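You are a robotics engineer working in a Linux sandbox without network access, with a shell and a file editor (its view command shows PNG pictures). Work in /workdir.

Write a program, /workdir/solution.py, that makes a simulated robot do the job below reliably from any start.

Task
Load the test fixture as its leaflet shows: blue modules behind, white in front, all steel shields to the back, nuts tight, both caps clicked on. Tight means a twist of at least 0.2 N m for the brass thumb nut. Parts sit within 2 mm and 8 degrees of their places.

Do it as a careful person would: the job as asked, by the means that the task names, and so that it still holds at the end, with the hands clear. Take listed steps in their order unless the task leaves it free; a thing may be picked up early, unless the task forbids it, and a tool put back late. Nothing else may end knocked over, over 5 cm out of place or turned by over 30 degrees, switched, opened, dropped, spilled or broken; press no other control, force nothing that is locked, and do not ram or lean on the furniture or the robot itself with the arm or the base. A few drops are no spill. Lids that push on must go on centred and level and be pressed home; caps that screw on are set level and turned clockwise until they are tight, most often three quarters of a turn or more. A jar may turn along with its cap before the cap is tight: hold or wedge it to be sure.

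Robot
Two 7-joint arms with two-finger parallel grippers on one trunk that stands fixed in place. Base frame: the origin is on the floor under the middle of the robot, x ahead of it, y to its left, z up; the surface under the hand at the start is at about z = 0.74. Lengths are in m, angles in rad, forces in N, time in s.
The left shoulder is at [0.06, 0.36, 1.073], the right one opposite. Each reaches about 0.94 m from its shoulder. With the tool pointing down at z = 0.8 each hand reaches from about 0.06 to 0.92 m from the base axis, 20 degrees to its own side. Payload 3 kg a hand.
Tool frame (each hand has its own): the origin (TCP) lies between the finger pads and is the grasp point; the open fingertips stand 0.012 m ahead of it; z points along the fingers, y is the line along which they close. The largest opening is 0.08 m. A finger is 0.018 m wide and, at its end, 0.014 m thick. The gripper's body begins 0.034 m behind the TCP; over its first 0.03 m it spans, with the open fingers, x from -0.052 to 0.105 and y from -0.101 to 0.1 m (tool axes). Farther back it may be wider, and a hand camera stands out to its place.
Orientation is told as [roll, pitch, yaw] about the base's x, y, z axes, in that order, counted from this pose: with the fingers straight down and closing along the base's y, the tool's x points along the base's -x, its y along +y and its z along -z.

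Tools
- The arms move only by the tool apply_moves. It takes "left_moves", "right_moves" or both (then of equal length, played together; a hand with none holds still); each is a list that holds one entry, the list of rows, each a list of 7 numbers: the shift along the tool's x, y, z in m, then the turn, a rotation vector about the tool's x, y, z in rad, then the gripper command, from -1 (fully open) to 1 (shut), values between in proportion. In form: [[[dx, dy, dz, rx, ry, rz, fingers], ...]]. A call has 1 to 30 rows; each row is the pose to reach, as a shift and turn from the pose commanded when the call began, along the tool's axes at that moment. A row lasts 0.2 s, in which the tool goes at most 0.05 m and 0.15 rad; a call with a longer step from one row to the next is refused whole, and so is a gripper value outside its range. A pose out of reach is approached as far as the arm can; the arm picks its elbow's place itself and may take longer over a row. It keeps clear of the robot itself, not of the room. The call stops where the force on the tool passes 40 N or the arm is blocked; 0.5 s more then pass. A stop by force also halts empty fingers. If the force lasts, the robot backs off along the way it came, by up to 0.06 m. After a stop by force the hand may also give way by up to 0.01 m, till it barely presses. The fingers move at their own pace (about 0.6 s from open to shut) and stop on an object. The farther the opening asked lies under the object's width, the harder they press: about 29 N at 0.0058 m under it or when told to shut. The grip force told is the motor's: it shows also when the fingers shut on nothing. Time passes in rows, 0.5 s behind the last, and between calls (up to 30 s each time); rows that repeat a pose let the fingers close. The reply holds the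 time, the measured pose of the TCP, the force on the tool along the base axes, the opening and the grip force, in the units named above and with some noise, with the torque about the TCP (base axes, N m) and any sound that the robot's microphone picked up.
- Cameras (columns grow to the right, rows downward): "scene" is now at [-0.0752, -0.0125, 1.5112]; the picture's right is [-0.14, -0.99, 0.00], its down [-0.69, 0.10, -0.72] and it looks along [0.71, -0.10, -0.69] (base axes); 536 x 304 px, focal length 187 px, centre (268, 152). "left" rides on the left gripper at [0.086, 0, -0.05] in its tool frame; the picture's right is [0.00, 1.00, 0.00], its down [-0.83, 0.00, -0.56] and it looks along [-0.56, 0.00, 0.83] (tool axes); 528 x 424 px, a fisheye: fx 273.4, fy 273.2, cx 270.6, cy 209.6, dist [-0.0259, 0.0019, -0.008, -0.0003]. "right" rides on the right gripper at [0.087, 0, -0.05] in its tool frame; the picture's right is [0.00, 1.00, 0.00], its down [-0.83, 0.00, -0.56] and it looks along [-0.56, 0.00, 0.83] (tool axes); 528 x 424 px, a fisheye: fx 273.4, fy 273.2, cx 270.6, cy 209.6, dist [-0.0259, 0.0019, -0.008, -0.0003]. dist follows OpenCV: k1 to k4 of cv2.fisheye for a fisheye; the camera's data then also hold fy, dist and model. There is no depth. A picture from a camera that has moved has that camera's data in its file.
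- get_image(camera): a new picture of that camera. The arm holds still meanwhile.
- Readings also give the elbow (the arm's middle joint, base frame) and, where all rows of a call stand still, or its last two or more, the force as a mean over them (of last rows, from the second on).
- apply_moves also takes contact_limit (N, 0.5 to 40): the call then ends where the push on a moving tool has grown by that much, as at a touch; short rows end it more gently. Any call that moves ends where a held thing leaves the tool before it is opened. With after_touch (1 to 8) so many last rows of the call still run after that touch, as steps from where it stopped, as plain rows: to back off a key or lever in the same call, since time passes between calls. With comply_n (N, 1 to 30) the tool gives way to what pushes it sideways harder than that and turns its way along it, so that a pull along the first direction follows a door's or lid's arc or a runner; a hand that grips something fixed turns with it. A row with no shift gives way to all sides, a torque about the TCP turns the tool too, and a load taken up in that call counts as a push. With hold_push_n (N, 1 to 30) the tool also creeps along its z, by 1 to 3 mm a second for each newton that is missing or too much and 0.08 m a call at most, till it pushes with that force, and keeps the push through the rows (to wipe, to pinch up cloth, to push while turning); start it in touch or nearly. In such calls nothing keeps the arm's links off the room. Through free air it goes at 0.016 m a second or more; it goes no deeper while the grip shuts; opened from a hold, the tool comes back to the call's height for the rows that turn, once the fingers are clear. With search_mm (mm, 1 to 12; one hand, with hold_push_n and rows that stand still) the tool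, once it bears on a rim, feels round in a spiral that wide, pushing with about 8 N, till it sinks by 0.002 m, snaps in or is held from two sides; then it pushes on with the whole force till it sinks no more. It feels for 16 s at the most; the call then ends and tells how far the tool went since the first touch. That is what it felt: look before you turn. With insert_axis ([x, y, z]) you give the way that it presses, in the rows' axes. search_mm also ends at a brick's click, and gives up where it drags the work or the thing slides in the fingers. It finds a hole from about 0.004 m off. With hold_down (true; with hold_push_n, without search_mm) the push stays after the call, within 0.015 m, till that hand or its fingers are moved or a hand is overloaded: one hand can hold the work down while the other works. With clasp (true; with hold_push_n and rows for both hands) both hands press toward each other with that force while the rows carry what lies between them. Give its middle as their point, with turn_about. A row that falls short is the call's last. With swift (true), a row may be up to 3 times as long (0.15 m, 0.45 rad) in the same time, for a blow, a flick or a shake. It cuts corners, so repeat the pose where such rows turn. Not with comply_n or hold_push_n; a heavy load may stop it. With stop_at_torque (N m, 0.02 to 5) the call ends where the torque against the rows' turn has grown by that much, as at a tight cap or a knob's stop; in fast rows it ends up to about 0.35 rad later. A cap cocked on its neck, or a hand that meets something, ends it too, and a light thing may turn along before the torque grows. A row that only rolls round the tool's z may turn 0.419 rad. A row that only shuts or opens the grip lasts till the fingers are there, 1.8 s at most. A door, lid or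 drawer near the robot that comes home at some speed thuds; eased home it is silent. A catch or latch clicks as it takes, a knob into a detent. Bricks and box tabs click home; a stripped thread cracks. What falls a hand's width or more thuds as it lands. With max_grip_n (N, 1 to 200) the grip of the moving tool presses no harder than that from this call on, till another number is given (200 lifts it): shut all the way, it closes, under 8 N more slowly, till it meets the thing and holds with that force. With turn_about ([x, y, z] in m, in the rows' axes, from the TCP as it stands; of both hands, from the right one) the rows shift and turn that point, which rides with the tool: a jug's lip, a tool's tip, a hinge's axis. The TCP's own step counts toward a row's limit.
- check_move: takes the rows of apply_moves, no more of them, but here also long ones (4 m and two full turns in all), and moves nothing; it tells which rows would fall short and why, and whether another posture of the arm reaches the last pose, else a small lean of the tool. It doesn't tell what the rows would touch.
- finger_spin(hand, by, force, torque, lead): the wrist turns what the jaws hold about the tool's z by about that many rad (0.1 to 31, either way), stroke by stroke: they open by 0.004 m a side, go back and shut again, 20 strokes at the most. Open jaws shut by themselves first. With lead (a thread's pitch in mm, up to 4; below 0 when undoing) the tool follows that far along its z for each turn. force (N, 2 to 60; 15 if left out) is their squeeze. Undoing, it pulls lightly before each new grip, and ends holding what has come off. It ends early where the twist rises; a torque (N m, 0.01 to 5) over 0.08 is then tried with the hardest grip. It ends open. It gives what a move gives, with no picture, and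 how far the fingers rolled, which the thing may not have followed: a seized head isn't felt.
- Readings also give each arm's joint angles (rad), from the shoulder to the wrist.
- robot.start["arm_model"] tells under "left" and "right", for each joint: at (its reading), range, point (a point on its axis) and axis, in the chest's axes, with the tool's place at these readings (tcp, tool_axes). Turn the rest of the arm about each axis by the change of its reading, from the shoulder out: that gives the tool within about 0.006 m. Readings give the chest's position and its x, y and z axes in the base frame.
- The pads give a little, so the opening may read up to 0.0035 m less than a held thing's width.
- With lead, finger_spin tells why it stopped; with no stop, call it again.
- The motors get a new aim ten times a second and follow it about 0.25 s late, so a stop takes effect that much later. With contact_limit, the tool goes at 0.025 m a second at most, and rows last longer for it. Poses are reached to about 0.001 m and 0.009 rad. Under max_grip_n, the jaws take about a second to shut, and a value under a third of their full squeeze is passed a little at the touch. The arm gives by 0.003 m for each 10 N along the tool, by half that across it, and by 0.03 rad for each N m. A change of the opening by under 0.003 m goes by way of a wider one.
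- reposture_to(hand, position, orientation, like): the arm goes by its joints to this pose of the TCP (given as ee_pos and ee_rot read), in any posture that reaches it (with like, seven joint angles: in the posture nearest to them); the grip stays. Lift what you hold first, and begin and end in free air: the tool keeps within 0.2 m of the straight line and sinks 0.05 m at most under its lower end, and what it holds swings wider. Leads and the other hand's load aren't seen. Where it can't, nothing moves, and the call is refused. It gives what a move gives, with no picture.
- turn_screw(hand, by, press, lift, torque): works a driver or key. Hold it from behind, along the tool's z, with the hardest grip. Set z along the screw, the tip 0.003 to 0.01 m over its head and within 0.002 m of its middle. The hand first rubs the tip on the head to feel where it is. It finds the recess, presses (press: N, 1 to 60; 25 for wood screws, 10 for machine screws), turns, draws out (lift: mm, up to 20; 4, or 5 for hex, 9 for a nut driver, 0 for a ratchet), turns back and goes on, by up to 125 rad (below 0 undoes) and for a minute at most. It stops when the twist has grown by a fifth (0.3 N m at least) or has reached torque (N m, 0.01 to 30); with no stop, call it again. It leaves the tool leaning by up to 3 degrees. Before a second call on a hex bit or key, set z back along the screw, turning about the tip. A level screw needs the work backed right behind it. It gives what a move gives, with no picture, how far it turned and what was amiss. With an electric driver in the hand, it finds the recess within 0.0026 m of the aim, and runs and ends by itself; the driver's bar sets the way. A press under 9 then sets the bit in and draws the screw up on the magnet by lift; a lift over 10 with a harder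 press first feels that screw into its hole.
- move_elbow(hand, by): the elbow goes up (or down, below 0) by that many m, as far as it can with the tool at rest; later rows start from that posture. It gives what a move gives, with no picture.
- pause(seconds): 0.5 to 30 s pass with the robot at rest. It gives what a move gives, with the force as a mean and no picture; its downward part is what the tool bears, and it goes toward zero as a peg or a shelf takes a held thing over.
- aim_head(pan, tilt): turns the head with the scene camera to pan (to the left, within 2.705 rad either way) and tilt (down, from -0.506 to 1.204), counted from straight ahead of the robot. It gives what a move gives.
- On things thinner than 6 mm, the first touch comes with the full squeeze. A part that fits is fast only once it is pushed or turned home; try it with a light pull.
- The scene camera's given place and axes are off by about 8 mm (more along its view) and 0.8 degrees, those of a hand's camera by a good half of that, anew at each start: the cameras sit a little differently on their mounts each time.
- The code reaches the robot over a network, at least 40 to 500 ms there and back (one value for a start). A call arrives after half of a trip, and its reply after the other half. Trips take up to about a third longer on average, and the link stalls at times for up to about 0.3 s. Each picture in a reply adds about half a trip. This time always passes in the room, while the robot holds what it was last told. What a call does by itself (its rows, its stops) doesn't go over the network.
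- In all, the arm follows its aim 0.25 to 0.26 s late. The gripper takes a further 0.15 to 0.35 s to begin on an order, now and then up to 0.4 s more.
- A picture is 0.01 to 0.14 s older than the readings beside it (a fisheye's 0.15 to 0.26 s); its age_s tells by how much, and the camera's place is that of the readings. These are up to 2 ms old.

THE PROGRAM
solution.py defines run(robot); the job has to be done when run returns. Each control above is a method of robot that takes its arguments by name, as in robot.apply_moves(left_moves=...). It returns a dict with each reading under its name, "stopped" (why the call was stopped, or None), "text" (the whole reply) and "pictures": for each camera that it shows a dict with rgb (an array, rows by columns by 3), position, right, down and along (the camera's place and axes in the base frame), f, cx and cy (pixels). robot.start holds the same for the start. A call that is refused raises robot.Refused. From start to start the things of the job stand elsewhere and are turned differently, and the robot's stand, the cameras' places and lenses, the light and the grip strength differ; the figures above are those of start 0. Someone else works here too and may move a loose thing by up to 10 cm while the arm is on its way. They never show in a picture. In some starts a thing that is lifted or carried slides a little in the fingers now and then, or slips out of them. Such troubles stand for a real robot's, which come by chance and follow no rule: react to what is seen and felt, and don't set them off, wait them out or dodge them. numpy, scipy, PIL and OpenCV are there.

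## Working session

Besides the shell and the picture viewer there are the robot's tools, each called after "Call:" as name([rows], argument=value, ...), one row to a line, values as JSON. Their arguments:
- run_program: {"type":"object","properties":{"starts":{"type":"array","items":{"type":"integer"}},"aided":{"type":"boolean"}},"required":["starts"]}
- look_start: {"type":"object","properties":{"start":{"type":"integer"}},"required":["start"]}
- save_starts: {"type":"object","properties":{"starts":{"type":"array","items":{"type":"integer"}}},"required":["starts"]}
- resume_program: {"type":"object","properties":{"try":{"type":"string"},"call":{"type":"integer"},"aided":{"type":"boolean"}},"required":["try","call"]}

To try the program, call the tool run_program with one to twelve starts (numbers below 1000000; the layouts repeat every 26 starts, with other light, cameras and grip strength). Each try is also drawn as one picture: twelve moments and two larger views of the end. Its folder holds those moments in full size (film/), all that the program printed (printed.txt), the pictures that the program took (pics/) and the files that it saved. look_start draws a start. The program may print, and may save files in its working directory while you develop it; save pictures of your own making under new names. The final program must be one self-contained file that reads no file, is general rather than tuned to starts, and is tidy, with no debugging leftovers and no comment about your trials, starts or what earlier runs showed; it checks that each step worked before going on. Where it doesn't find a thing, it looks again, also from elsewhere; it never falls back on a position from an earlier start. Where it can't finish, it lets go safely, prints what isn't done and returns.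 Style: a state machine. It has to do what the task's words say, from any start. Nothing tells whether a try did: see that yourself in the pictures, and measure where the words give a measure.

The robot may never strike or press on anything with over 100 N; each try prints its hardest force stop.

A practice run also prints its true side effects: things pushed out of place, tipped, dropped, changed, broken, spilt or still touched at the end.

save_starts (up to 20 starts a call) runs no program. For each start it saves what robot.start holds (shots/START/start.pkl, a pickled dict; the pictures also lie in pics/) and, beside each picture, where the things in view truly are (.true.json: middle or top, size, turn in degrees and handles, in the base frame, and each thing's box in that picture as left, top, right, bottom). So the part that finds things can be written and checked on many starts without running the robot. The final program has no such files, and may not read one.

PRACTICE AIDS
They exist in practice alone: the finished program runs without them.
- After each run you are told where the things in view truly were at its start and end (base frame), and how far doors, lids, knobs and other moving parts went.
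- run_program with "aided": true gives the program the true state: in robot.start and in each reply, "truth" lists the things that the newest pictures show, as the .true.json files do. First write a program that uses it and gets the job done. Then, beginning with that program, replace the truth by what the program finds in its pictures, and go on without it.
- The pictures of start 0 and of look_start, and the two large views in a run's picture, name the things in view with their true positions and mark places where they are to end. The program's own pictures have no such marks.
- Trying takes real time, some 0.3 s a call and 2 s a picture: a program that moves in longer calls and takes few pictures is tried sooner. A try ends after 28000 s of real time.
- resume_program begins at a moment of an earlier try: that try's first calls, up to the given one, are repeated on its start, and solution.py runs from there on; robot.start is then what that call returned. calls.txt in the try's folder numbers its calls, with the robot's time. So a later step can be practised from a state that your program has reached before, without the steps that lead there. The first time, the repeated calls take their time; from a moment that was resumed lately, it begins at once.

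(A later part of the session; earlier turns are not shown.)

```bash
cd /workdir && cat src/2_view.py src/3_shape.py src/4_kinds.py
```

```text
# ------------------------------------------------------------------------------------------- pictures

class View:
    """One picture of a hand camera (a fisheye)."""

    def __init__(self, picture, arm):
        self.arm, self.tool = arm, arm.pose
        self.image = cv2.GaussianBlur(np.asarray(picture['rgb'], np.float32), (0, 0), .6)
        axes = np.stack([picture['right'], picture['down'], picture['along']], 1)
        self.stated = pose(picture['position'], Rotation.from_matrix(axes).as_rotvec())
        self.focus = np.array([picture['f'], picture['fy']])
        self.centre = np.array([picture['cx'], picture['cy']])
        self.lens = np.r_[np.array(picture['dist'])[::-1], 1]
        gap = arm.width / 2 / MM
        self.hand = np.array([[(-10, gap - .5, -8), (10, gap + 16, 13)], [(-10, -gap - 16, -8), (10, .5 - gap, 13)],
                              [(-12, gap + 5, -18), (12, gap + 24, -4)], [(-12, -gap - 24, -18), (12, -gap - 5, -4)],
                              [(-12, gap + 8, -40), (12, gap + 30, -16)], [(-12, -gap - 30, -40), (12, -gap - 8, -16)],
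                              [(-22, -105, -100), (22, 105, -32)]]) * MM

    @property
    def camera(self):
        return self.stated @ self.arm.mount

    @property
    def eye(self):
        return origin(self.camera)

    def project(self, points):
        q = apply(inv(self.camera), points)
        radius = np.maximum(np.hypot(q[..., 0], q[..., 1]), 1e-12)
        angle = np.minimum(np.arctan2(radius, q[..., 2]), 1.3)
        return q[..., :2] * (angle * np.polyval(self.lens, angle ** 2) / radius)[..., None] * self.focus + self.centre

    def frames(self, pixels):
        """Which pixels lie well inside the picture's lit circle."""
        size = np.array(self.image.shape[1::-1])
        return (pixels > 5).all(-1) & (pixels < size - 6).all(-1) & (norm((pixels - self.centre) / self.focus) < .98)

    def sees(self, points):
        """Which points are in the picture and not behind the camera's own hand."""
        to_tool = inv(self.tool)
        eye = apply(to_tool, self.eye)
        behind = entry_into_boxes(eye, apply(to_tool, points) - eye, self.hand[:, 0], self.hand[:, 1]) < 1
        return self.frames(self.project(points)) & ~behind

    def uncovered(self, things):
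        """A mask of the pixels that show neither the hand nor any of the things, each a shape with its pose."""
        mask = self.frames(grid(*map(np.arange, self.image.shape[:2]))[..., ::-1]).astype(np.uint8)
        for boxes, T in [(self.hand, self.tool)] + [(shape.boxes, T) for shape, T in things]:
            for box in boxes:
                pixels = self.project(apply(T, fill_boxes([box], .04)))
                if (norm((pixels - self.centre) / self.focus) < 1.1).any():
                    cv2.fillConvexPoly(mask, cv2.convexHull(pixels.round().astype(np.int32)), 0)
        return cv2.erode(mask, np.ones((7, 7))).astype(np.float32)

    def sample(self, pixels):
        """The colours at a two-dimensional array of pixels."""
        return cv2.remap(self.image, pixels.astype(np.float32), None, cv2.INTER_LINEAR, borderMode=cv2.BORDER_REPLICATE)

    def likeness(self, colour, points):
        """From 0 to 1, how much a two-dimensional array of points has the named colour."""
        return likeness(colour, self.sample(self.project(points)) * self.arm.balance)


def colour_balance(views):
    """The gains that give the green table, which fills most of these pictures, a standard colour."""
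    colours = np.concatenate([view.image[view.uncovered([]) > 0][::20] for view in views])
    greenness = np.log(colours + 6) @ [-1, 2, -1]
    return np.array([88, 116, 94]) / np.median(colours[greenness >= np.percentile(greenness, 30)], 0)


def likeness(colour, rgb):
    def above(value, limit, margin):
        return np.clip(.5 + (value - limit) / (2 * margin), 0, 1)

    r, g, b = np.moveaxis(np.log(rgb + 6), -1, 0)
    warm, cold, light = r - g, b - g, rgb.mean(-1)
    if colour == 'table':
        return above(-warm, .13, .04) * above(warm, -.5, .06) * above(-abs(cold + .18), -.2, .05) * above(light, 38, 8)
    if colour == 'green':
        return above(-warm, .42, .12) * above(-cold, .15, .1)
    if colour == 'red':
        return above(warm, .65, .15)
    if colour == 'yellow':
        return above(-cold, .75, .3) * above(-abs(warm - .15), -.22, .06)
    if colour == 'brass':
        return np.maximum(above(-cold, .33, .1) * above(-abs(warm - .22), -.3, .06), above(light, 215, 15) * above(r - b, .15, .05))
    if colour == 'blue':
        return above(b - r, .4, .15) * above(cold, .15, .1)
    if colour == 'pale':
        return above(warm, -.12, .04) * above(b - r, -.4, .08) * above(r - b, -.25, .08) * above(light, 68, 18)
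    if colour == 'dark':
        grey = above(warm, -.16, .05) * above(b - r, -.6, .1) * above(r - b, -.4, .1)
        return np.maximum(above(-light, -95, 25) * grey, above(-light, -34, 8))
    raise ValueError(colour)


# ------------------------------------------------------------------------------------------- shapes

def rectangle(x0, x1, y0, y1):
    return np.array([(x0, y0), (x1, y0), (x1, y1), (x0, y1)], float)


def circle(radius, x=0., y=0.):
    angles = np.linspace(0, 2 * np.pi, 28 if radius > 7 else 12, endpoint=False)
    return np.stack([x + radius * np.cos(angles), y + radius * np.sin(angles)], 1)


class Shape:
    """What a thing looks like: points along its edges, coloured spots and boxes that block the view. Built in mm."""

    def __init__(self, spacing):
        self.spacing = spacing
        self.edges = np.zeros((0, 4, 3))       # point, tangent and the normals of the two faces that meet there
        self.sharp = np.zeros(0, bool)         # other edges show only against the background
        self.boxes = np.zeros((0, 2, 3))
        self.spots = {}                        # colour: points and their normals

    def edge(self, a, b, first, second, sharp=True):
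        count = int(norm(b - a) / self.spacing) + 1
        new = [((a + (b - a) * (i + .5) / count) * MM, unit(b - a), first, second) for i in range(count)]
        self.edges, self.sharp = np.concatenate([self.edges, new]), np.r_[self.sharp, [sharp] * count]

    def spot(self, colour, points, normal=Z):
        new = [(np.array(point) * MM, normal) for point in points]
        self.spots[colour] = np.concatenate([self.spots.get(colour, np.zeros((0, 2, 3))), new])
        return self

    def mark(self, outline, z, normal=Z):
        corners = np.c_[outline, np.full(len(outline), z)]
        for a, b in zip(corners, np.roll(corners, -1, 0)):
            self.edge(a, b, normal, normal)
        return self

    def prism(self, outline, z0, z1, colour=None, ends=(True, True)):
        corners, rise, square = np.c_[outline, np.full(len(outline), z0)], (z1 - z0) * Z, len(outline) == 4
        following = np.roll(corners, -1, 0)
        normals = unit(np.cross(following - corners, Z))
        for a, b, normal, before in zip(corners, following, normals, np.roll(normals, 1, 0)):
            if ends[0]:
                self.edge(a, b, normal, -Z)
            if ends[1]:
                self.edge(a + rise, b + rise, normal, Z)
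            self.edge(a, a + rise, normal, before, square)
            if colour:
                count = int(norm(b - a) / self.spacing / 3) + 1
                self.spot(colour, [a + (b - a) * (i + .5) / count + rise * t for i in range(count) for t in (.25, .75)], normal)
        for share in [(.5, .5, 0)] if square else [(.36, .36, 0), (.48, .18, 0), (.18, .48, 0)]:
            middle, half = corners.mean(0), np.ptp(corners, axis=0) * share
            self.box(middle - half, middle + half + rise)
        return self

    def box(self, low, high):
        self.boxes = np.concatenate([self.boxes, np.array([[low, high]]) * MM])
        return self

    def hides(self, T, eye, points):
        to_shape = inv(T)
        eye = apply(to_shape, eye)
        margin = .4 * MM
        return entry_into_boxes(eye, apply(to_shape, points) - eye, self.boxes[:, 0] + margin, self.boxes[:, 1] - margin) < 1


def fixture_shape(with_plate):
    shape = Shape(5)
    posts = [(0, TERMINAL_Y, 4 * MM, 13 * MM), (FRONT_ROW, STUD_Y, 3 * MM, STUD_HEIGHT), (BACK_ROW, STUD_Y, 3 * MM, STUD_HEIGHT)]
    for side in (-1, 1):
        shape.mark(circle(13, 0, side * TERMINAL_Y / MM), 0)
        for x, y, radius, height in np.array(posts) * [1, side, 1, 1] / MM:
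            shape.prism(circle(radius, x, y), 1, height - 4, ends=(False, False))
            shape.box((x - radius, y - radius, 0), (x + radius, y + radius, height + 1))
        for x in (-10, 140):
            shape.mark(circle(3.8, x, side * 140), .5)
    if with_plate:
        shape.spacing = 12
        shape.prism(rectangle(-20, 150, -150, 150), -PLATE_HEIGHT / MM, 0)
    return shape


def markings_shape():
    """What on the fixture has the colour of a part: its terminals and its lettering."""
    shape = Shape(5).box((-14, -36, 0), (-2, 36, .5)).box((138, -46, 0), (149, 46, .5))
    for side in (-1, 1):
        shape.prism(circle(13, 0, side * TERMINAL_Y / MM), 0, .5).prism(circle(4, 0, side * TERMINAL_Y / MM), 0, 13)
    return shape


def leaflet_shape():
    """The room that the leaflet takes up as it leans back from its foot."""
    shape, steps = Shape(10), [0, 3, 7, 12, 18, 24, 30, 34, 38, 42, 47, 55, 65, 80, 100, 130]
    for front, back in zip(steps, steps[1:]):
        shape.box((front, -213, 0), (140, 213, back * np.tan(66 * DEG)))
    return shape


def tray_shape():
    shape = Shape(6).prism(rectangle(-56, 56, -114, 114), 0, 4, ends=(True, False)).mark(rectangle(-56, 56, -114, 114), 6)
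    for x, y in ((-56, -114), (53, 111)):
        shape.box((x, -114, 0), (x + 3, 114, 6)).box((-56, y, 0), (56, y + 3, 6))
    return shape


def module_shape(colour):
    shape = Shape(2).prism(rectangle(-12.9, 12.9, -7.3, 7.3), 0, 5.7, colour)
    shape.mark(circle(2.9, LENS_X), 6.6).mark(rectangle(2, 11.1, -5.5, 5.5), 7.7).box((-7, -5.5, 5), (11.1, 5.5, 6.8))
    shape.spot(colour, [(x, y, 6) for x in (-10.5, -6, -1) for y in (-5.3, 5.3)] + [(-10, 0, 6)])
    return shape.spot(colour, [(x, y, 0) for x in (-10, -5, 0, 5, 10) for y in (-3, 0, 3)], -Z)


def nut_shape():
    shape = Shape(2.5).prism(circle(12.6), 5, 15, 'brass').prism(circle(6), 0, 5, 'brass')
    shape.mark(circle(3.1), 15).mark(circle(3.1), 0, -Z)
    return shape.spot('brass', [(*p, 15) for p in circle(9)]).spot('brass', [(*p, 5) for p in circle(10)], -Z)


def cap_shape(colour):
    shape = Shape(2.5).prism(circle(9), 0, 22.2, colour).mark(circle(5), 0, -Z)
    return shape.spot(colour, [(*p, 22) for p in circle(6)]).spot(colour, [(*p, 0) for p in circle(6.9)], -Z)


def nest_shape():
    shape = Shape(7).prism(rectangle(-17, 17, -110, 110), 0, 7.1)
    shape.spacing = 3.5
    for side in (-1, 1):
        y = side * STUD_Y / MM
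        shape.prism(rectangle(-17, 17, y - 12, y + 12), 0, 16.6).mark(circle(3.5, 0, y), 16.6).mark(circle(3.5, 0, y), 0, -Z)
        shape.spot('pale', [(*p, 17) for p in rectangle(-11, 11, y - 8, y + 8)])
        for y in POCKETS_Y / MM:
            shape.prism(rectangle(side * 15.3 - 1.5, side * 15.3 + 1.5, y - 10.9, y + 10.9), 7.1, 11.3, ends=(False, True))
    for z, normal in ((8, Z), (0, -Z)):
        shape.spot('pale', [(x, y, z) for x in (-9, 9) for y in range(-95, 96, 19)], normal)
    for side in (-1, 1):
        shape.spot('pale', [(17 * side, y, 4) for y in range(-120, 121, 30)], side * X)
    return shape


def contact_shape():
    shape = Shape(6).prism(rectangle(-8, 8, -134, 134), .7, 10, 'brass').mark(rectangle(-6.7, 6.7, -100, 100), 10.5)
    for side in (-1, 1):
        shape.mark(circle(3.65, 0, side * STUD_Y / MM), 10).mark(circle(3.65, 0, side * STUD_Y / MM), 0, -Z)
        shape.spot('brass', [(x, side * y, 10) for x in (-4, 4) for y in (105, 113, 130)])
    shape.spot('green', [(0, y, 11) for y in range(-95, 96, 5)])
    return shape.spot('brass', [(0, y, 0) for y in range(-95, 96, 19)], -Z)


FIXTURE = fixture_shape(True).box((-23, -153, -PLATE_HEIGHT / MM), (153, 153, 0))      # with a margin for the fingers
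MARKINGS, LEAFLET, TRAY = markings_shape(), leaflet_shape(), tray_shape()


# ------------------------------------------------------------------------------------------- fitting shapes to pictures

class Edges:
    """The visible edges of a shape in one view, with the picture's contrast on lines across them."""
    STEP = .5

    def __init__(self, shape, T, view, span, blockers=()):
        self.view = view
        sight = apply(inv(T), view.eye) - shape.edges[:, 0]
        first, second = dot(sight, shape.edges[:, 2]) > 0, dot(sight, shape.edges[:, 3]) > 0
        edges = shape.edges[(first ^ second) | (first & shape.sharp)]
        edges = edges[in_sight(apply(T, edges[:, 0]), view, [(shape, T), *blockers])]
        self.points, self.count = edges[:, 0], len(edges)
        if not self.count:
            return
        points = apply(T, self.points)
        self.pixels = view.project(points)
        slopes = (view.project(points[:, None] + 1e-4 * np.eye(3)) - self.pixels[:, None]) / 1e-4
        along = unit(np.einsum('nij,ni->nj', slopes, edges[:, 1] @ T[:3, :3].T))
        self.across = along[:, ::-1] * [1, -1]
        pull = np.einsum('nij,nj->ni', slopes, self.across)
        self.jacobian = np.c_[pull, np.cross(points - origin(T), pull)]     # pixels for each unit of motion
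        offsets = np.arange(-span - 1, span + 1.1, self.STEP)
        strip = view.sample(self.pixels[:, None] + self.across[:, None] * offsets[:, None])
        slope = norm(strip[:, 2:] - strip[:, :-2]) / (.06 * strip[:, 1:-1].mean(-1) + 4)
        before, here, after = slope[:, :-2], slope[:, 1:-1], slope[:, 2:]
        self.strength = np.where((here > before) & (here >= after), here ** 2 / (1 + here ** 2), 0)
        between = (before - after) / np.minimum(before - 2 * here + after, -1e-6) / 2
        self.offsets = offsets[2:-2] + self.STEP * np.clip(between, -.5, .5)

    def nearest(self, tolerance):
        """For each point, how many pixels off its best match in the picture lies, and how good that is."""
        merit = self.strength * np.exp(-.5 * (self.offsets / tolerance) ** 2)
        rows, best = np.arange(self.count), merit.argmax(1)
        return self.offsets[rows, best], merit[rows, best]


def in_sight(points, view, blockers):
    seen, eye = view.sees(points), view.eye
    for shape, T in blockers:
        seen &= ~shape.hides(T, eye, points)
    return seen


def edges_in(views, shape, T, span, blockers):
    return [edges for edges in (Edges(shape, T, view, span, blockers) for view in views) if edges.count]


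def freedom(x=0., y=0., z=0., tilt=0., yaw=0.):
    """The motions that a fit may make, one column each, from typical sizes in mm and degrees."""
    sizes = np.array([x * MM, y * MM, z * MM, tilt * DEG, tilt * DEG, yaw * DEG])
    return np.diag(sizes)[:, sizes > 0]


def fit(shape, T, views, motions, blockers=(), span=12):
    """Moves a shape onto the edges in the pictures: a random search, then least squares."""
    found = edges_in(views, shape, T, span, blockers)
    if not found:
        return T
    strength = np.concatenate([edges.strength for edges in found])
    jacobian = np.concatenate([edges.jacobian for edges in found]) @ motions
    best = np.zeros(motions.shape[1])
    for spread, tolerance in ((1, 2), (.4, 1.3), (.15, .9)):
        bell = -.5 * (np.arange(-8, 9) * Edges.STEP / tolerance) ** 2
        merit = np.exp(ndimage.grey_dilation(np.log(strength + 1e-3), structure=bell[None]))
        merit[:, [0, -1]] = 0
        trials = best + spread * np.r_[[0 * best], RANDOM.normal(size=(120 * len(best), len(best)))]
        columns = np.clip((trials @ jacobian.T + span) / Edges.STEP + .5, 0, merit.shape[1] - 1).astype(int)
        best = trials[(merit[np.arange(len(merit)), columns].mean(1) - .004 * dot(trials, trials)).argmax()]
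    T = nudged(T, motions @ best)
    for tolerance in (1.6, 1.1, .8):
        found = edges_in(views, shape, T, 4, blockers)
        if not found:
            break
        offsets, merit = np.concatenate([edges.nearest(tolerance) for edges in found], 1)
        jacobian = np.concatenate([edges.jacobian for edges in found]) @ motions
        weighted = jacobian.T * merit
        step = np.linalg.solve(weighted @ jacobian + np.eye(len(best)), weighted @ offsets - best)
        T, best = nudged(T, motions @ step), best + step
    return T


def edge_support(shape, T, views, blockers=()):
    found = edges_in(views, shape, T, 3, blockers)
    return sum(edges.nearest(1.)[1].sum() for edges in found) / (sum(edges.count for edges in found) + 8)


def colour_support(shape, T, views, blockers=()):
    total, count = 0., 1.
    for view, (colour, spots) in itertools.product(views, shape.spots.items()):
        points = apply(T, spots[:, 0])
        weights = np.clip(dot(unit(view.eye - points), spots[:, 1] @ T[:3, :3].T) - .15, 0, 1)
        weights *= in_sight(points, view, [(shape, T), *blockers])
        total, count = total + weights @ view.likeness(colour, points[None])[0], count + weights.sum()
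    return total / count


def calibrate(fixture, views, arms):
    """Fits the fixture's pose and the cameras' mounts to pictures of the fixture from many sides."""
    whole, marks = fixture_shape(True), fixture_shape(False)
    typical = np.r_[50, 50, 2, 100, np.tile([5, 5, 5, 10, 10, 10], len(arms))] * 1e-3

    def adopt(values):
        values = values * typical
        for arm, mount in zip(arms, values[4:].reshape(-1, 6)):
            arm.mount = pose(mount[:3], mount[3:])
        return nudged(fixture, np.r_[values[:3], 0, 0, values[3]])

    def residuals(values):
        T = adopt(values)
        return np.concatenate([dot(e.view.project(apply(T, e.points)) - e.pixels, e.across) for e in found]) - offsets

    values = np.zeros(len(typical))
    adopt(values)
    seen = [fit(whole, fixture, [view], freedom(7, 7, 3, 0, 1), span=36) for view in views]
    seen = [fit(whole, T, [view], freedom(2, 2, 2, .5, .5)) for T, view in zip(seen, views)]
    for tolerance in (2, 2, 1.2, .8):
        found = [edges for T, view in zip(seen, views) for edges in edges_in([view], marks, T, 5, ())]
        offsets, merit = np.concatenate([edges.nearest(tolerance) for edges in found], 1)
        for scale in (8, 3, 1, .5):
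            error = residuals(values)
            jacobian = np.stack([(residuals(values + d) - error) / .01 for d in .01 * np.eye(len(values))], 1)
            weighted = jacobian.T * merit / (1 + (error / scale / tolerance) ** 2)
            values = values - np.linalg.solve(weighted @ jacobian + np.eye(len(values)), weighted @ error + values)
        seen = [adopt(values)] * len(views)
    return seen[0], min(edge_support(marks, seen[0], [view for view in views if view.arm is arm]) for arm in arms)



# ------------------------------------------------------------------------------------------- the parts and their grasps

def finger_points():
    """Points on the outside of both fingers with the gripper shut, and the way that each opens."""
    tip = fill_boxes(np.array([[(-9, 0, 12), (9, 13, 12)]]) * MM, 4.6 * MM)[::2]
    back = np.array([(x, y, z) for x in (-9, -3, 3, 9) for y, z in ((17, -4), (21, -14), (26, -26))]) * MM
    finger = np.r_[tip, back]
    return np.r_[finger, finger * [1, -1, 1]], np.repeat([Y, -Y], len(finger), 0)


def palm_points():
    """Points on the gripper's body, its camera and the wrist."""
    boxes = np.array([[(-20, -100, -60), (20, 100, -35)], [(30, -13, -80), (112, 13, -50)]]) * MM
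    wrist = np.array([(*p, z) for p in circle(48)[::2] for z in (-110, -160)]) * MM
    return np.r_[fill_boxes(boxes * [1, 1, .5], 16 * MM) * [1, 1, 2], wrist]


(FINGERS, FINGER_WAYS), PALM = finger_points(), palm_points()
GRASP = np.dtype([('tool', float, (4, 4)), ('width', float), ('opening', float), ('cost', float), ('seats', bool)])


def fingers_at(opening):
    return FINGERS + FINGER_WAYS * np.asarray(opening)[..., None, None] / 2


def grasps_at(x, y, floor, headings, width, play=11, cost=0., seats=(), roll=0):
    """Grasps of a part at every pitch, the fingertips down to floor (mm and degrees, in the part's frame).

    seats: the pitches, either way, at which the part can go into the fixture.
    """
    grasps = []
    for heading, pitch in itertools.product(headings, range(-45, 31, 5)):
        T = tool_pose((x * MM, y * MM, 0), heading * DEG, pitch * DEG, roll * DEG)
        T = shifted(T, -8 * MM * np.sin(roll * DEG) * turns(heading)[:3, 1])
        T = shifted(T, (floor * MM - apply(T, fingers_at((width + play) * MM))[:, 2].min()) * Z)
        grasps.append((T, width * MM, (width + play) * MM, cost + .3 * (pitch / 45) ** 2, abs(pitch) in seats))
    return grasps


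def module_grasps():
    return (grasps_at(0, 0, 1.8, (0, 180), 14.4, seats=(20, 25, 30)) + grasps_at(0, 0, 4, (0, 180), 14.4, cost=.5)
            + grasps_at(0, 0, 1.8, (90, 270), 26, 10, .3) + grasps_at(0, 0, 4.4, (90, 270), 26, 8, .7))


def nut_grasps():
    around = range(0, 360, 20)
    return grasps_at(0, 0, 2.5, around, 25, 14, seats=range(26)) + grasps_at(0, 0, 8, around, 25, 9, .6)


def cap_grasps():
    around = range(0, 360, 20)
    return grasps_at(0, 0, 7, around, 17.2, 14, seats=(0, 5, 10)) + grasps_at(0, 0, 15.5, around, 17.2, 9, .6)


def nest_grasps():
    grasps = []
    for side in (-1, 1):
        grasps += grasps_at(0, side * STUD_Y / MM, 9.5, (0, 180), 24, 12, seats=range(31))
        for x in (-10, 10):
            grasps += grasps_at(x, side * STUD_Y / MM, 9.5, (0, 180), 24, 12, .6)
    for y in (-57, -19, 19, 57):
        grasps += grasps_at(0, y, 1.8, (90, 270), 34, 12, abs(y) / 40)
    return grasps


def contact_grasps():
    grasps = []
    for side, y, roll in itertools.product((-1, 1), (19, 57, 95), (-14, -10, 0, 10, 14)):
        grasps += grasps_at(0, side * y, 1.6, (90, 270), 15.6, 11, y / 500 + (roll / 14) ** 4, range(16), roll)
    return grasps


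def ring_around(points, gap):
    """Points round the outline of others, at their middle height."""
    low, high = points.min(0), points.max(0)
    ring = np.c_[circle(8) / abs(circle(8)).max(1, keepdims=True), np.zeros(len(circle(8)))]
    return (low + high) / 2 + ring * ((high - low) / 2 + gap)


class Kind:
    """A sort of part.

    seatings: the turns, in degrees, with which it fits its place. It goes in from entry mm over its place,
    aimed press mm under it, with a push of at most so many N, and may be let go within slack mm of it.
    """

    def __init__(self, name, colour, shape, grasps, seatings, entry, press, push, slack=1.6):
        self.name, self.colour, self.shape = name, colour, shape
        self.entry, self.press, self.push, self.slack = entry * MM, press * MM, push, slack * MM
        self.grasps, self.seatings = np.array(grasps, GRASP), turns(seatings)
        self.bounds = np.array([shape.boxes[:, 0].min(0), shape.boxes[:, 1].max(0)])
        self.middle, self.corners = self.bounds.mean(0), fill_boxes([self.bounds], 1.)
        self.cloud = fill_boxes([self.bounds], 10 * MM)
        self.is_bar, self.is_round = self.bounds[1, 1] > .1, len(seatings) > 2
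        self.rolls_about = Y if self.is_bar else X
        rolled = [pose(turn=angle * DEG * self.rolls_about) for angle in range(0, 360 if len(seatings) == 1 else 270, 90)]
        self.rests = [shifted(T, -np.r_[apply(T, self.middle)[:2], apply(T, np.r_[self.corners, [0 * Z]])[:, 2].min()])
                      for T in rolled]

    def signs(self, rest):
        """Colours to be expected (weight over 0) or not at points in and round the part as it lies on this side."""
        body = apply(rest, self.corners)
        if self.name == 'contact bar':
            ends = apply(rest, grid([-5, 5], [-130, -112, -103, 103, 112, 130], [8]).reshape(-1, 3) * MM)
            board = apply(rest, grid([0], np.linspace(-90, 90, 10), [8]).reshape(-1, 3) * MM)
            return [('brass', ends, 1.), ('brass', ring_around(body, 7 * MM), -.6), ('table', board, -.3)]
        reach = (self.bounds[1] - self.middle - 2.5 * MM) * [1, 1, .8]
        if self.is_round:
            core = np.c_[circle(1), np.tile([-1, 1], 6)]
        else:
            core = grid([-1, 1], np.linspace(-1, 1, 14), [0]) if self.is_bar else grid([-1, -.3, .3, 1], [-1, 1], [-1, 1])
        core = apply(rest, self.middle + reach * core.reshape(-1, 3))
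        return [(self.colour, core, 1.), (self.colour, ring_around(body, 7 * MM)[::1 if self.is_bar else 2], -.6)]

    def turned_like(self, T, goal):
        """Of the poses in which the part looks just as in T, the one nearest to the goal."""
        return max(T @ self.seatings, key=lambda U: U[:3, 0] @ goal[:3, 0])

    def misfit(self, T, goal):
        """How far the part's corners at most lie beside and over their places at the goal."""
        offsets = apply(self.turned_like(T, goal), self.corners) - apply(goal, self.corners)
        return norm(offsets.mean(0)[:2]) if self.is_round else norm(offsets[:, :2]).max(), offsets[:, 2].max()


ANY_WAY = range(0, 360, 10)
NEST = Kind('nest bar', 'pale', nest_shape(), nest_grasps(), (0, 180), entry=45, press=1, push=18, slack=6)
CONTACT = Kind('contact bar', 'brass', contact_shape(), contact_grasps(), (0, 180), entry=28, press=1.5, push=15, slack=4)
BLUE = Kind('blue module', 'blue', module_shape('blue'), module_grasps(), (0,), entry=6, press=.8, push=5)
WHITE = Kind('white module', 'pale', module_shape('pale'), module_grasps(), (0,), entry=6, press=.8, push=5)
NUT = Kind('thumb nut', 'brass', nut_shape(), nut_grasps(), ANY_WAY, entry=11, press=.5, push=7)
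RED = Kind('red cap', 'red', cap_shape('red'), cap_grasps(), ANY_WAY, entry=16, press=1.5, push=4, slack=2.5)
YELLOW = Kind('yellow cap', 'yellow', cap_shape('yellow'), cap_grasps(), ANY_WAY, entry=16, press=1.5, push=4, slack=2.5)
```

```bash
cd /workdir && cat src/5_search.py src/6_plan.py
```

```text
# ------------------------------------------------------------------------------------------- finding things

class Relief:
    """A map of how high some things, each a shape with its pose, stand over each place on the table."""
    CELL, CORNER = 2 * MM, np.array([.44, -.76])
    CELLS = grid(np.arange(340), np.arange(720)) * CELL + CORNER

    def __init__(self, table, things):
        self.table, self.heights = table, np.full(self.CELLS.shape[:2], table, np.float32)
        for shape, T in things:
            rows, columns = self.index(apply(T, fill_boxes(shape.boxes, 1.)))
            area = np.s_[rows.min():rows.max() + 1, columns.min():columns.max() + 1]
            above = apply(inv(T), np.insert(self.CELLS[area], 2, 2., -1))
            tops = 2. - entry_into_boxes(above, -T[2, :3], shape.boxes[:, 0], shape.boxes[:, 1])
            self.heights[area] = np.maximum(self.heights[area], tops)
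        self.widened = cv2.dilate(self.heights, cv2.getStructuringElement(cv2.MORPH_ELLIPSE, (9, 9)))

    @classmethod
    def index(cls, points):
        cells = ((points[..., :2] - cls.CORNER) / cls.CELL + .5).astype(int)
        return tuple(np.clip(cells[..., axis], 0, cls.CELLS.shape[axis] - 1) for axis in (0, 1))

    def depth(self, points, widened=False):
        """How deep the deepest of each set of points lies in the things; below 0 if they are clear."""
        return ((self.widened if widened else self.heights)[self.index(points)] - points[..., 2]).max(-1)

    def support(self, points):
        """The height of the surface that lies under most of each set of points."""
        return np.percentile(self.heights[self.index(points)], 45, axis=-1, method='lower')

    def admits(self, tools, openings):
        """In which of these poses the hand touches nothing."""
        return (self.depth(apply(tools, fingers_at(openings))) < -.4 * MM) & (self.depth(apply(tools, PALM), True) < -2 * MM)


class Evidence:
    """Where some pictures show each colour, leaving out what known things cover."""

    def __init__(self, views, things):
        self.views, self.masks, self.layers = views, [view.uncovered(things) for view in views], {}

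    def of(self, colour, points):
        if colour not in self.layers:
            self.layers[colour] = [np.dstack([likeness(colour, view.image * view.arm.balance) * mask, mask]).astype(np.float32)
                                   for view, mask in zip(self.views, self.masks)]
        total = 0
        for view, layer in zip(self.views, self.layers[colour]):
            sight = view.eye - points
            weight = (sight[..., 2] / 16) ** 2 / dot(sight, sight) ** 3
            total = total + cv2.remap(layer, view.project(points).astype(np.float32), None, cv2.INTER_LINEAR) * weight[..., None]
        return total[..., 0] / (total[..., 1] + .02)

    def score(self, signs, poses):
        return sum(weight * self.of(colour, apply(poses, points)).mean(-1) for colour, points, weight in signs)

    def search(self, signs, places, yaws, motions, count):
        """Up to count poses near the places at which the signs show best, each with its score."""
        def best_apart(poses, count, extent):
            scores, kept = self.score(signs, poses), []
            while len(kept) < count and scores.max() > .1:
                kept.append((scores.max(), poses[scores.argmax()]))
                scores[(abs(apply(inv(kept[-1][1]), origin(poses)))[:, :2] < extent).all(1)] = 0
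            return kept

        colour, points, _ = signs[0]
        extent = abs(points).max(0)[:2] + 4 * MM
        shown = np.concatenate([self.of(colour, some[None] + points.mean(0) * Z)[0] for some in np.array_split(places, 4)])
        places = RANDOM.permutation(places[shown > .5])[:3600 // len(yaws)]
        if not len(places):
            return []
        poses = shifted(turns(yaws), places[:, None]).reshape(-1, 4, 4)
        anchors = points[RANDOM.integers(len(points), size=len(poses))] * RANDOM.integers(2, size=(len(poses), 1))
        poses = poses @ pose(anchors * [-1, -1, 0])
        poses = np.array([T for _, T in best_apart(poses, 4 * count + 12, extent / 2)] or poses[:1])
        for spread in (2, 2, 2, 1.5, 1, .7, .4, .2):
            steps = RANDOM.normal(size=(len(poses), 30, motions.shape[1])) * np.linspace(0, spread, 30)[:, None] @ motions.T
            trials = poses[:, None] @ pose(steps[..., :3], steps[..., 3:])
            poses = trials[np.arange(len(poses)), self.score(signs, trials.reshape(-1, 4, 4)).reshape(-1, 30).argmax(1)]
        return best_apart(poses, count, extent)

    def find(self, signs, places, yaws, stride, least):
        """The pose of a single thing, or None if no search gives it the least score."""
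        motions = freedom(stride, stride, yaw=yaws.step / 2)
        matches = [match for _ in range(2) for match in self.search(signs, places, yaws, motions, 2)]
        return max(matches + [(least, None)], key=first_item)[1]


def slab_signs(x0, x1, half, z):
    """The signs of a dark slab, in mm."""
    inside = grid(np.linspace(x0 + 4, x1 - 4, 7), np.linspace(4 - half, half - 4, 14), [z]).reshape(-1, 3) * MM
    return [('dark', inside, 1.), ('dark', np.r_[ring_around(inside, 10 * MM), ring_around(inside, 20 * MM)], -1.)]


def find_fixture(views):
    """The pose of the dark plate with a red and a yellow terminal."""
    discs = [(colour, np.c_[circle(9, 0, side * TERMINAL_Y / MM)[::4], np.zeros(7)] * MM, .5)
             for colour, side in (('red', 1), ('yellow', -1))]
    places = np.insert(Relief.CELLS[::2, ::2].reshape(-1, 2), 2, TABLE_Z + PLATE_HEIGHT, 1)
    T = Evidence(views, []).find(discs + slab_signs(-20, 150, 150, 0), places, range(-40, 41, 4), 4, .85)
    if T is None:
        raise Trouble('the fixture is not in sight')
    return T


def find_furniture(views, fixture, inset):
    """The leaflet and the modules' tray, each as a shape with its pose, as far as they show."""
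    places = np.insert(Relief.CELLS[::3, ::3][inset[::3, ::3] > 0], 2, origin(fixture)[2] - PLATE_HEIGHT, 1)
    foot = grid([2], np.linspace(-205, 205, 16), [5]).reshape(-1, 3) * MM
    rims = np.array([(x, side * y, 2.14 * x) for x in (8, 24) for y in (180, 194, 207) for side in (-1, 1)]) * MM
    signs = [('pale', foot, 1.), ('pale', foot * [-3, 1, 0], -1.), ('table', rims, -.5), ('table', rims * [1, 1.19, 1], .5)]
    leaflet = Evidence(views, [(FIXTURE, fixture)]).find(signs, places, range(-30, 31, 5), 12, .6)
    found = [] if leaflet is None else [(LEAFLET, leaflet)]
    tray = Evidence(views, [(FIXTURE, fixture)] + found).find(slab_signs(-56, 56, 114, 4), places, range(0, 180, 15), 12, .6)
    if tray is not None:
        found.append((TRAY, fit(TRAY, tray, views, freedom(4, 4, yaw=2), [(FIXTURE, fixture)], span=20)))
    return found


def find_table(views):
    """For each cell of a relief, how far it lies inside the green table's edge."""
    shown = Evidence(views, []).of('table', np.insert(Relief.CELLS, 2, TABLE_Z, -1)) > .5
    labels, _ = ndimage.label(ndimage.binary_opening(shown, iterations=3))
    inside = np.zeros(labels.shape, np.uint8)
    if labels.any():
        cells = np.argwhere(labels == np.bincount(labels[labels > 0]).argmax())
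        cv2.fillConvexPoly(inside, cv2.convexHull(cells[:, ::-1].astype(np.int32)), 1)
    return ndimage.distance_transform_edt(inside) * Relief.CELL


def lens_contrast(T, views, x, z):
    """How much darker than its surroundings a module is at a place, given in mm, where its lens might be."""
    rings = apply(T, np.array([np.c_[circle(radius, x), np.full(12, z)] for radius in (2, 4.6)]) * MM)
    lens, around = np.mean([np.median(view.sample(view.project(rings))[..., 2], 1) for view in views], 0)
    return np.clip(1 - lens / (around + 1), -.1, .4)


def resemblance(kind, T, views, blockers):
    """From 0 to about 1, how well the pictures bear out that a part lies so."""
    match = edge_support(kind.shape, T, views, blockers) * (.3 + colour_support(kind.shape, T, views, blockers))
    if kind in (BLUE, WHITE) and tilt_of(T) < 45 * DEG:
        match += .3 * lens_contrast(T, views, LENS_X, 6.6) - .06
    elif kind in (BLUE, WHITE) and tilt_of(T) > 135 * DEG:
        match -= max(.15, *(lens_contrast(T, views, x, 0) for x in (LENS_X, -LENS_X))) - .15
    return match


def level_pose(kind, T, views, relief, blockers):
    """The best pose near T in which the part stands upright on what is under it."""
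    T = flat_pose(origin(T), relief.support(apply(T, kind.cloud)), T)
    return fit(kind.shape, T, views, freedom(2, 2, yaw=0 if kind.is_round else .7 if kind.is_bar else 6), blockers)


def seated_pose(kind, goal, views, blockers):
    """How a part lies at its place, with its resemblance: raised or tilted only if the pictures clearly say so."""
    tilt = .7 if kind.is_bar else 4
    yaw = 0 if kind.is_round else tilt
    level = fit(kind.shape, goal, views, freedom(.6, .6, yaw=yaw / 3), blockers)
    free = fit(kind.shape, goal, views, freedom(1.2, 1.2, 1.5, tilt, yaw), blockers)
    matches = [resemblance(kind, T, views, blockers) for T in (level, free)]
    return max(matches), free if matches[1] > matches[0] + .05 else level


def find_parts(kind, views, places, relief, known, count=1, fallen=False):
    """The best sightings of a kind of part at the places, each a resemblance and a pose. fallen: also tilted or tipped."""
    covering = [(shape, T) for shape, T in known if shape is not NEST.shape or kind.colour == 'pale']
    evidence, sightings = Evidence(views, covering), []
    places = np.c_[places, relief.heights[Relief.index(places)]]
    for rest, loose in itertools.product(kind.rests if fallen else kind.rests[:1], (0, 1) if fallen else (0,)):
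        turnable = not kind.is_round or abs(rest[2, 2]) < .5
        angle, signs = (1.5 if kind.is_bar else 15), kind.signs(rest)
        yaws = range(0, 180, 4 if kind.is_bar else 30) if turnable else [0]
        coarse = freedom(3, 14 if kind.is_bar else 3, loose * (10 if kind.is_bar else 3), 3 * loose * kind.is_bar, angle * turnable)
        for _, T in evidence.search(signs, places, yaws, coarse, count + 1):
            near = sorted(views, key=lambda view: norm(view.eye - origin(T)) + ~view.sees(origin(T)))[:4]
            blockers = [(shape, U) for shape, U in known if norm(origin(U) - origin(T)) < .2]
            fine = freedom(2.5, 2.5, 2 * loose, loose * angle, angle * turnable * (.5 if kind.is_bar else 1))
            sided = turnable and not (kind.is_bar and abs(rest[2, 2]) > .5)
            for turn in turns(range(0, 360, 180 if kind.is_bar else 45 if kind.is_round else 90) if sided else [0]):
                U = fit(kind.shape, T @ turn @ rest, near, fine, blockers, span=16)
                sightings.append((resemblance(kind, U, near, blockers) - .08 * loose - .07 * (rest[2, 2] < .5), U))
                if loose and tilt_of(U) < 20 * DEG:
                    U = level_pose(kind, U, near, relief, blockers)
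                    sightings.append((resemblance(kind, U, near, blockers), U))
    kept = []
    for match, T in sorted(sightings, key=lambda sighting: -sighting[0]):
        if all((abs(apply(inv(U) @ T, kind.middle) - kind.middle) > 1.5 * (kind.bounds[1] - kind.middle)).any() for _, U in kept):
            kept.append((match, T))
    return kept[:count]


def hanging_pose(kind, T, tool, views):
    """The pose of a held bar, which may have sunk or swung about the fingers. Its roll is left as it is."""
    lever, across = origin(T) - origin(tool), T[:3, 0]
    for shift, droop, span in ((2.5, 2.5, 36), (1, .4, 10)):
        swings = [np.r_[np.cross(axis, lever), axis] * angle * DEG for axis, angle in ((across, droop), (Z, .5))]
        T = fit(kind.shape, T, views, np.column_stack([freedom(shift, shift, shift), *swings]), span=span)
    return T


def slide_between(before, after, kind, held, things):
    """By how many pixels a held part has moved from one picture of its own hand to another, as far as that shows."""
    T = before.tool @ held
    things = [(shape, U) for shape, U in things if shape.hides(U, before.eye, apply(T, kind.cloud)).any()]
    mask = before.uncovered(things) - before.uncovered(things + [(kind.shape, T)])
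    rows, columns = np.nonzero(cv2.erode(mask, np.ones((5, 5))))
    if len(rows) < 200:
        return 0.
    slopes = []
    for view in (before, after):
        slope = np.dstack([ndimage.gaussian_filter(np.log(view.image + 20), (1, 1, 0), order) for order in ((0, 1, 0), (1, 0, 0))])
        slopes.append(slope / (norm(slope)[..., None] + .04))
    shifts = grid(*[np.arange(-20, 21)] * 2).reshape(-1, 2)
    pattern, padded = slopes[0][rows, columns], np.pad(slopes[1], ((20, 20), (20, 20), (0, 0)))
    return norm(min(shifts, key=lambda shift: ((padded[rows + shift[0] + 20, columns + shift[1] + 20] - pattern) ** 2).sum()))


# ------------------------------------------------------------------------------------------- planning

class Carry:
    """One arm takes a part with one grasp to a target: its place in the fixture (final) or a free spot."""

    def __init__(self, arm, grasp, target, final):
        self.arm, self.target, self.final = arm, target, final
        self.grasp, self.width, self.opening = grasp['tool'], grasp['width'], grasp['opening']
        self.rounds = 0        # how often a bar has been lined up


class Planner:
    """Chooses the next carry for a part that lies at start. The relief holds everything else."""
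    MAX_LEAN = 47 * DEG

    def __init__(self, arms, relief, inset, kind, start, tried):
        self.arms, self.relief, self.inset, self.kind, self.start = arms, relief, inset, kind, start
        self.tried = tried        # carries that failed; grasps like theirs cost more
        self.room = ndimage.distance_transform_edt(relief.heights < relief.table + 1 * MM) * Relief.CELL

    def costs(self, tools, grasps):
        """What each arm's use of each tool pose costs, in one row; infinite where it can't be used."""
        costs = np.full((len(self.arms), len(tools)), np.inf)
        reach = np.array([arm.reaches(tools) for arm in self.arms]) & (tools[:, 2, 2] < -np.cos(self.MAX_LEAN))
        usable = np.flatnonzero(reach.any(0))
        usable = usable[self.relief.admits(tools[usable], grasps['opening'][usable])]
        tools, grasps = tools[usable], grasps[usable]
        cramped = self.relief.depth(apply(tools, fingers_at(grasps['opening'])) + 5 * MM * Z, True) > 0
        for row, arm in enumerate(self.arms):
            strain = .4 * np.exp(-abs(arm.slack(tools)) / .01) + .2 * (arm.twist(tools) / arm.TWIST_RANGE) ** 2
            worn = sum(.15 * np.exp(-((grasps['tool'] - carry.grasp) ** 2 @ [10, 10, 10, 2000]).sum(1))
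                       for carry in self.tried if carry.arm is arm)
            costs[row, usable] = np.where(reach[row, usable], grasps['cost'] + strain + .3 * cramped + worn, np.inf)
        return costs.ravel()

    def free_poses(self, lying, towards):
        """Poses on the bare table for the part as it lies there, those least out of the way first."""
        spots = np.insert(Relief.CELLS[::17, ::17][self.inset[::17, ::17] > .05], 2, self.relief.table, 1)
        spots = spots[np.argsort(norm(spots - origin(self.start)) + norm(spots - towards))]
        poses = (shifted(turns(range(0, 360, 30)), spots[:, None]) @ lying).reshape(-1, 4, 4)
        cells = Relief.index(apply(poses, self.kind.cloud))
        return poses[(self.room[cells].min(1) > (.012 if self.kind.is_bar else .024)) & (self.inset[cells].min(1) > .04)]

    def bring(self, goal):
        """The first carry of the cheapest chain of up to three that ends at the goal."""
        grasps, ends = self.kind.grasps, goal @ self.kind.seatings
        first = self.costs(self.start @ grasps['tool'], grasps)
        last = np.array([self.costs(T @ grasps['tool'], grasps) for T in ends])
        last[:, ~np.tile(grasps['seats'], len(self.arms))] = np.inf
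        if self.kind.is_bar:      # the other hand's camera has to get at the bar's free end
            sides = (origin(ends[:, None] @ grasps['tool']) - origin(goal))[..., 1]
            last[np.hstack([arm.sign * sides < 0 for arm in self.arms])] = np.inf
        spots, between, onward = self.free_poses(np.eye(4), origin(goal)), last[:0], last
        detours = 1.4 + np.arange(len(spots)) / 1000 - .1 * spots[:, :3, 0] @ (self.start[:3, 0] + goal[:3, 0])
        while (first + onward).min() > 3.5 + len(between) / 150 and len(between) < min(len(spots), 600):
            between = np.r_[between, [self.costs(T @ grasps['tool'], grasps) for T in spots[len(between):][:75]]]
            for _ in range(2):
                from_spot = (between + onward.min(0)).min(1) + detours[:len(between)]
                onward = np.r_[last, between + from_spot[:, None]]
        if not np.isfinite(first + onward).any():
            return None
        target, arm, grasp = np.unravel_index((first + onward).argmin(), (len(onward), len(self.arms), len(grasps)))
        return Carry(self.arms[arm], grasps[grasp], np.r_[ends, spots][target], target < len(ends))

    def right(self):
        """A carry that sets a tipped part down so that it falls the right way up, or one side nearer to that."""
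        kind, body = self.kind, apply(self.start, self.kind.corners)
        heading = heading_of(self.start[:3, :3] @ kind.rolls_about) + (0 if kind.is_bar else 90 * DEG)
        ground = pose([*body.mean(0)[:2], max(body[:, 2].min(), self.relief.support(body))], heading * Z)
        _, width, height = np.ptp(apply(inv(ground), body), axis=0) / MM
        headings = range(0, 360, 30 if kind.is_round and tilt_of(self.start) > 150 * DEG else 180)
        grasps = np.array([grasp for floor, cost in ((max(2, height / 2 - 9), 0), (max(4.4, height / 2 - 3), .6))
                           for grasp in grasps_at(0, 0, floor, headings, width, cost=cost)], GRASP)
        grasps['tool'] = inv(self.start) @ ground @ grasps['tool']
        first = self.costs(self.start @ grasps['tool'], grasps)
        options = []
        for index, pitch, roll in itertools.product(np.flatnonzero(np.isfinite(first)), range(-45, 31, 15),
                                                    (-42, -28, 28, 42) if kind.is_bar else (0,)):
            grasp, tool = grasps[index % len(grasps)], tool_pose(0 * Z, 0., pitch * DEG, roll * DEG)
            lying = tool @ inv(grasp['tool'])
            foot = apply(lying, kind.corners)[:, 2].min()
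            drop = max(0, foot + 3 * MM - apply(tool, np.r_[fingers_at(grasp['opening']), PALM])[:, 2].min())
            cost = first[index] + RANDOM.uniform(0, .2) + tilt_of(lying) / (10 * DEG) + drop / .025
            options.append((cost, index, shifted(lying, (drop - foot) * Z)))
        for _, index, lying in sorted(options, key=first_item)[:40]:
            arm, grasp = divmod(index, len(grasps))
            targets = self.free_poses(lying, self.arms[arm].shoulder + .6 * X)[:900]
            costs = self.costs(targets @ grasps[grasp]['tool'], grasps[[grasp] * len(targets)]).reshape(len(self.arms), -1)[arm]
            if np.isfinite(costs).any():
                return Carry(self.arms[arm], grasps[grasp], targets[(costs + np.arange(len(costs)) / 1000).argmin()], False)
        return None


def route(arm, goal, relief, load):
    """Poses that go straight up, pass over everything with the load (points in the tool's frame) and end over the goal.

    Where that would lead high up or out of reach, they bow towards the robot.
    """
    straight, options = np.array([arm.aim] + arm.way(arm.aim, goal, step=.013)), []
    hand = np.r_[fingers_at(arm.width), fingers_at(arm.opening), PALM]
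    sag = np.outer(np.r_[np.zeros(len(hand)), .06 * norm(load)], Z)
    for bow in np.linspace(0, .25, 6):
        poses = shifted(straight, -np.outer(bow * np.sin(np.linspace(0, np.pi, len(straight))), X))
        points = apply(poses, np.r_[hand, load]) - sag
        rise = np.maximum(relief.depth(points, True) + 12 * MM, relief.table + 28 * MM - points[..., 2].min(1))
        needed = ndimage.maximum_filter1d(poses[:, 2, 3] + np.maximum(rise, 0), 7)
        poses[:, 2, 3] = np.minimum(np.maximum.accumulate(needed), np.maximum.accumulate(needed[::-1])[::-1])
        overreach = max(0, -arm.slack(poses).min())
        options.append((rise.max() + 20 * overreach + bow / 2, poses, rise[0] > 0))
        if overreach < 2 * MM and rise.max() < .12:
            break
    _, poses, starts_low = min(options, key=first_item)
    lift = arm.way(arm.aim, poses[0], .012 if len(load) else .025) if starts_low else []
    return lift + list(poses[:-1:3]) + [poses[-1]]


def viewpoints(arms, target, distance, relief, avoid):
    """An arm and two poses side by side from which it sees the target well, its hand clear of the points to avoid."""
    options = []
    for arm, heading, pitch, farther in itertools.product(arms, range(0, 360, 30), (-12, 0, 12, 24), (0, .025, .05, .09)):
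        T = arm.viewpoint(target, distance + farther, heading * DEG, pitch * DEG)
        pair = shifted(T, np.outer([-.36, .36], T[:3, 1]) * distance)
        if arm.reaches(pair, .015).all():
            cost = (.5 * (arm is not arms[0]) + .2 * abs(arm.twist(T) - arm.twist(arm.aim)) + abs(pitch) / 40 + farther / .08)
            options.append((cost, arm, sorted(pair, key=lambda U: norm(origin(U) - origin(arm.aim)))))
    for _, arm, pair in sorted(options, key=first_item):
        points = apply(np.array(pair), np.r_[fingers_at(arm.FULL_OPENING), PALM]).reshape(-1, 3)
        if relief.depth(points, True) < -12 * MM and (norm(points[::3, None] - avoid[::3]) > .085).all():
            return arm, pair
    raise Trouble('no camera gets near enough')


def nut_stroke(arms, seat, relief):
    """An arm and the longest run of poses, 3 degrees apart, in which it turns a nut clockwise down onto its seat."""
    options = []
    for arm, pitch in itertools.product(arms, np.arange(0, 25, 2) * DEG):
        tool = tool_pose(-5 * MM * np.tan(pitch) * X, 0., pitch)
        tool = shifted(tool, (3.8 * MM - apply(tool, FINGERS)[:, 2].min()) * Z)
        poses = shifted(turns(arm.twist(shifted(tool, seat)) / DEG + np.arange(140, -141, -3)) @ tool, seat)
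        runs, count = ndimage.label(arm.reaches(poses) & (relief.depth(apply(poses, PALM), True) < -5 * MM))
        options += [((runs == run).sum() - 92 * pitch, arm, poses[runs == run]) for run in range(1, count + 1)]
    if not options:
        raise CannotFinish('a stud is out of reach')
    return max(options, key=first_item)[1:]


class Spanner:
    """Turns a nut with the fingers, stroke by stroke. The open fingers stand round the nut at the stroke's start."""
    OPENING = 36 * MM
    SNUG, TIGHT = .12, .22      # N m
    AMPLE_GRIP = 27             # N

    def __init__(self, arm, stroke):
        self.arm, self.stroke, self.turns, self.weak = arm, list(stroke), 0., False

    def take_hold(self):
        self.arm.grip(0)
        if not 21 * MM < self.arm.width < 29 * MM:
            raise Trouble('the fingers do not find the nut')
        self.weak = self.arm.read('grip_force') < self.AMPLE_GRIP

    def turn_back(self):
        reached = np.argmax([T[:3, 1] @ self.arm.pose[:3, 1] for T in self.stroke])
        self.turns += max(reached, 15) * 3 / 360
        self.arm.grip(self.OPENING)
        hindered = self.arm.follow(self.stroke[reached::-5] + self.stroke[:1] * 3)
        if hindered:
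            raise Trouble(f'the hand stopped as it turned back: {hindered}')

    def turn(self, poses, **options):
        """One stroke and back; tells whether something resisted."""
        self.take_hold()
        stopped = self.arm.follow(poses, free=False, **options)
        self.turn_back()
        return bool(stopped)

    def wrench(self):
        """Turns on in small steps, till the fingers slip round the nut; tells what twist it bore at rest."""
        self.take_hold()
        twists = [0.]
        for T in self.stroke[1:18]:
            stopped = self.arm.follow([T, T], free=False)
            twists = sorted(twists + [self.arm.read('wrist_torque')[2]])[-2:]
            if stopped or twists[0] > 1.7 * self.TIGHT:
                break
        self.turn_back()
        return np.mean(twists)

    def tighten(self):
        """Runs the nut down and tightens it; tells whether it bore enough twist. A weak grip passes on more in brisk strokes."""
        while self.turns < 12:
            resisted = self.turn(self.stroke[5::5] + self.stroke[-1:], stop_at_torque=self.SNUG)
            if (resisted or self.turns > 7.5) and self.wrench() > self.SNUG:
                for _ in range(6 * self.weak):
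                    self.turn(self.stroke[8:25:8], swift=True)
                if self.wrench() > self.TIGHT:
                    return True
        return False
```

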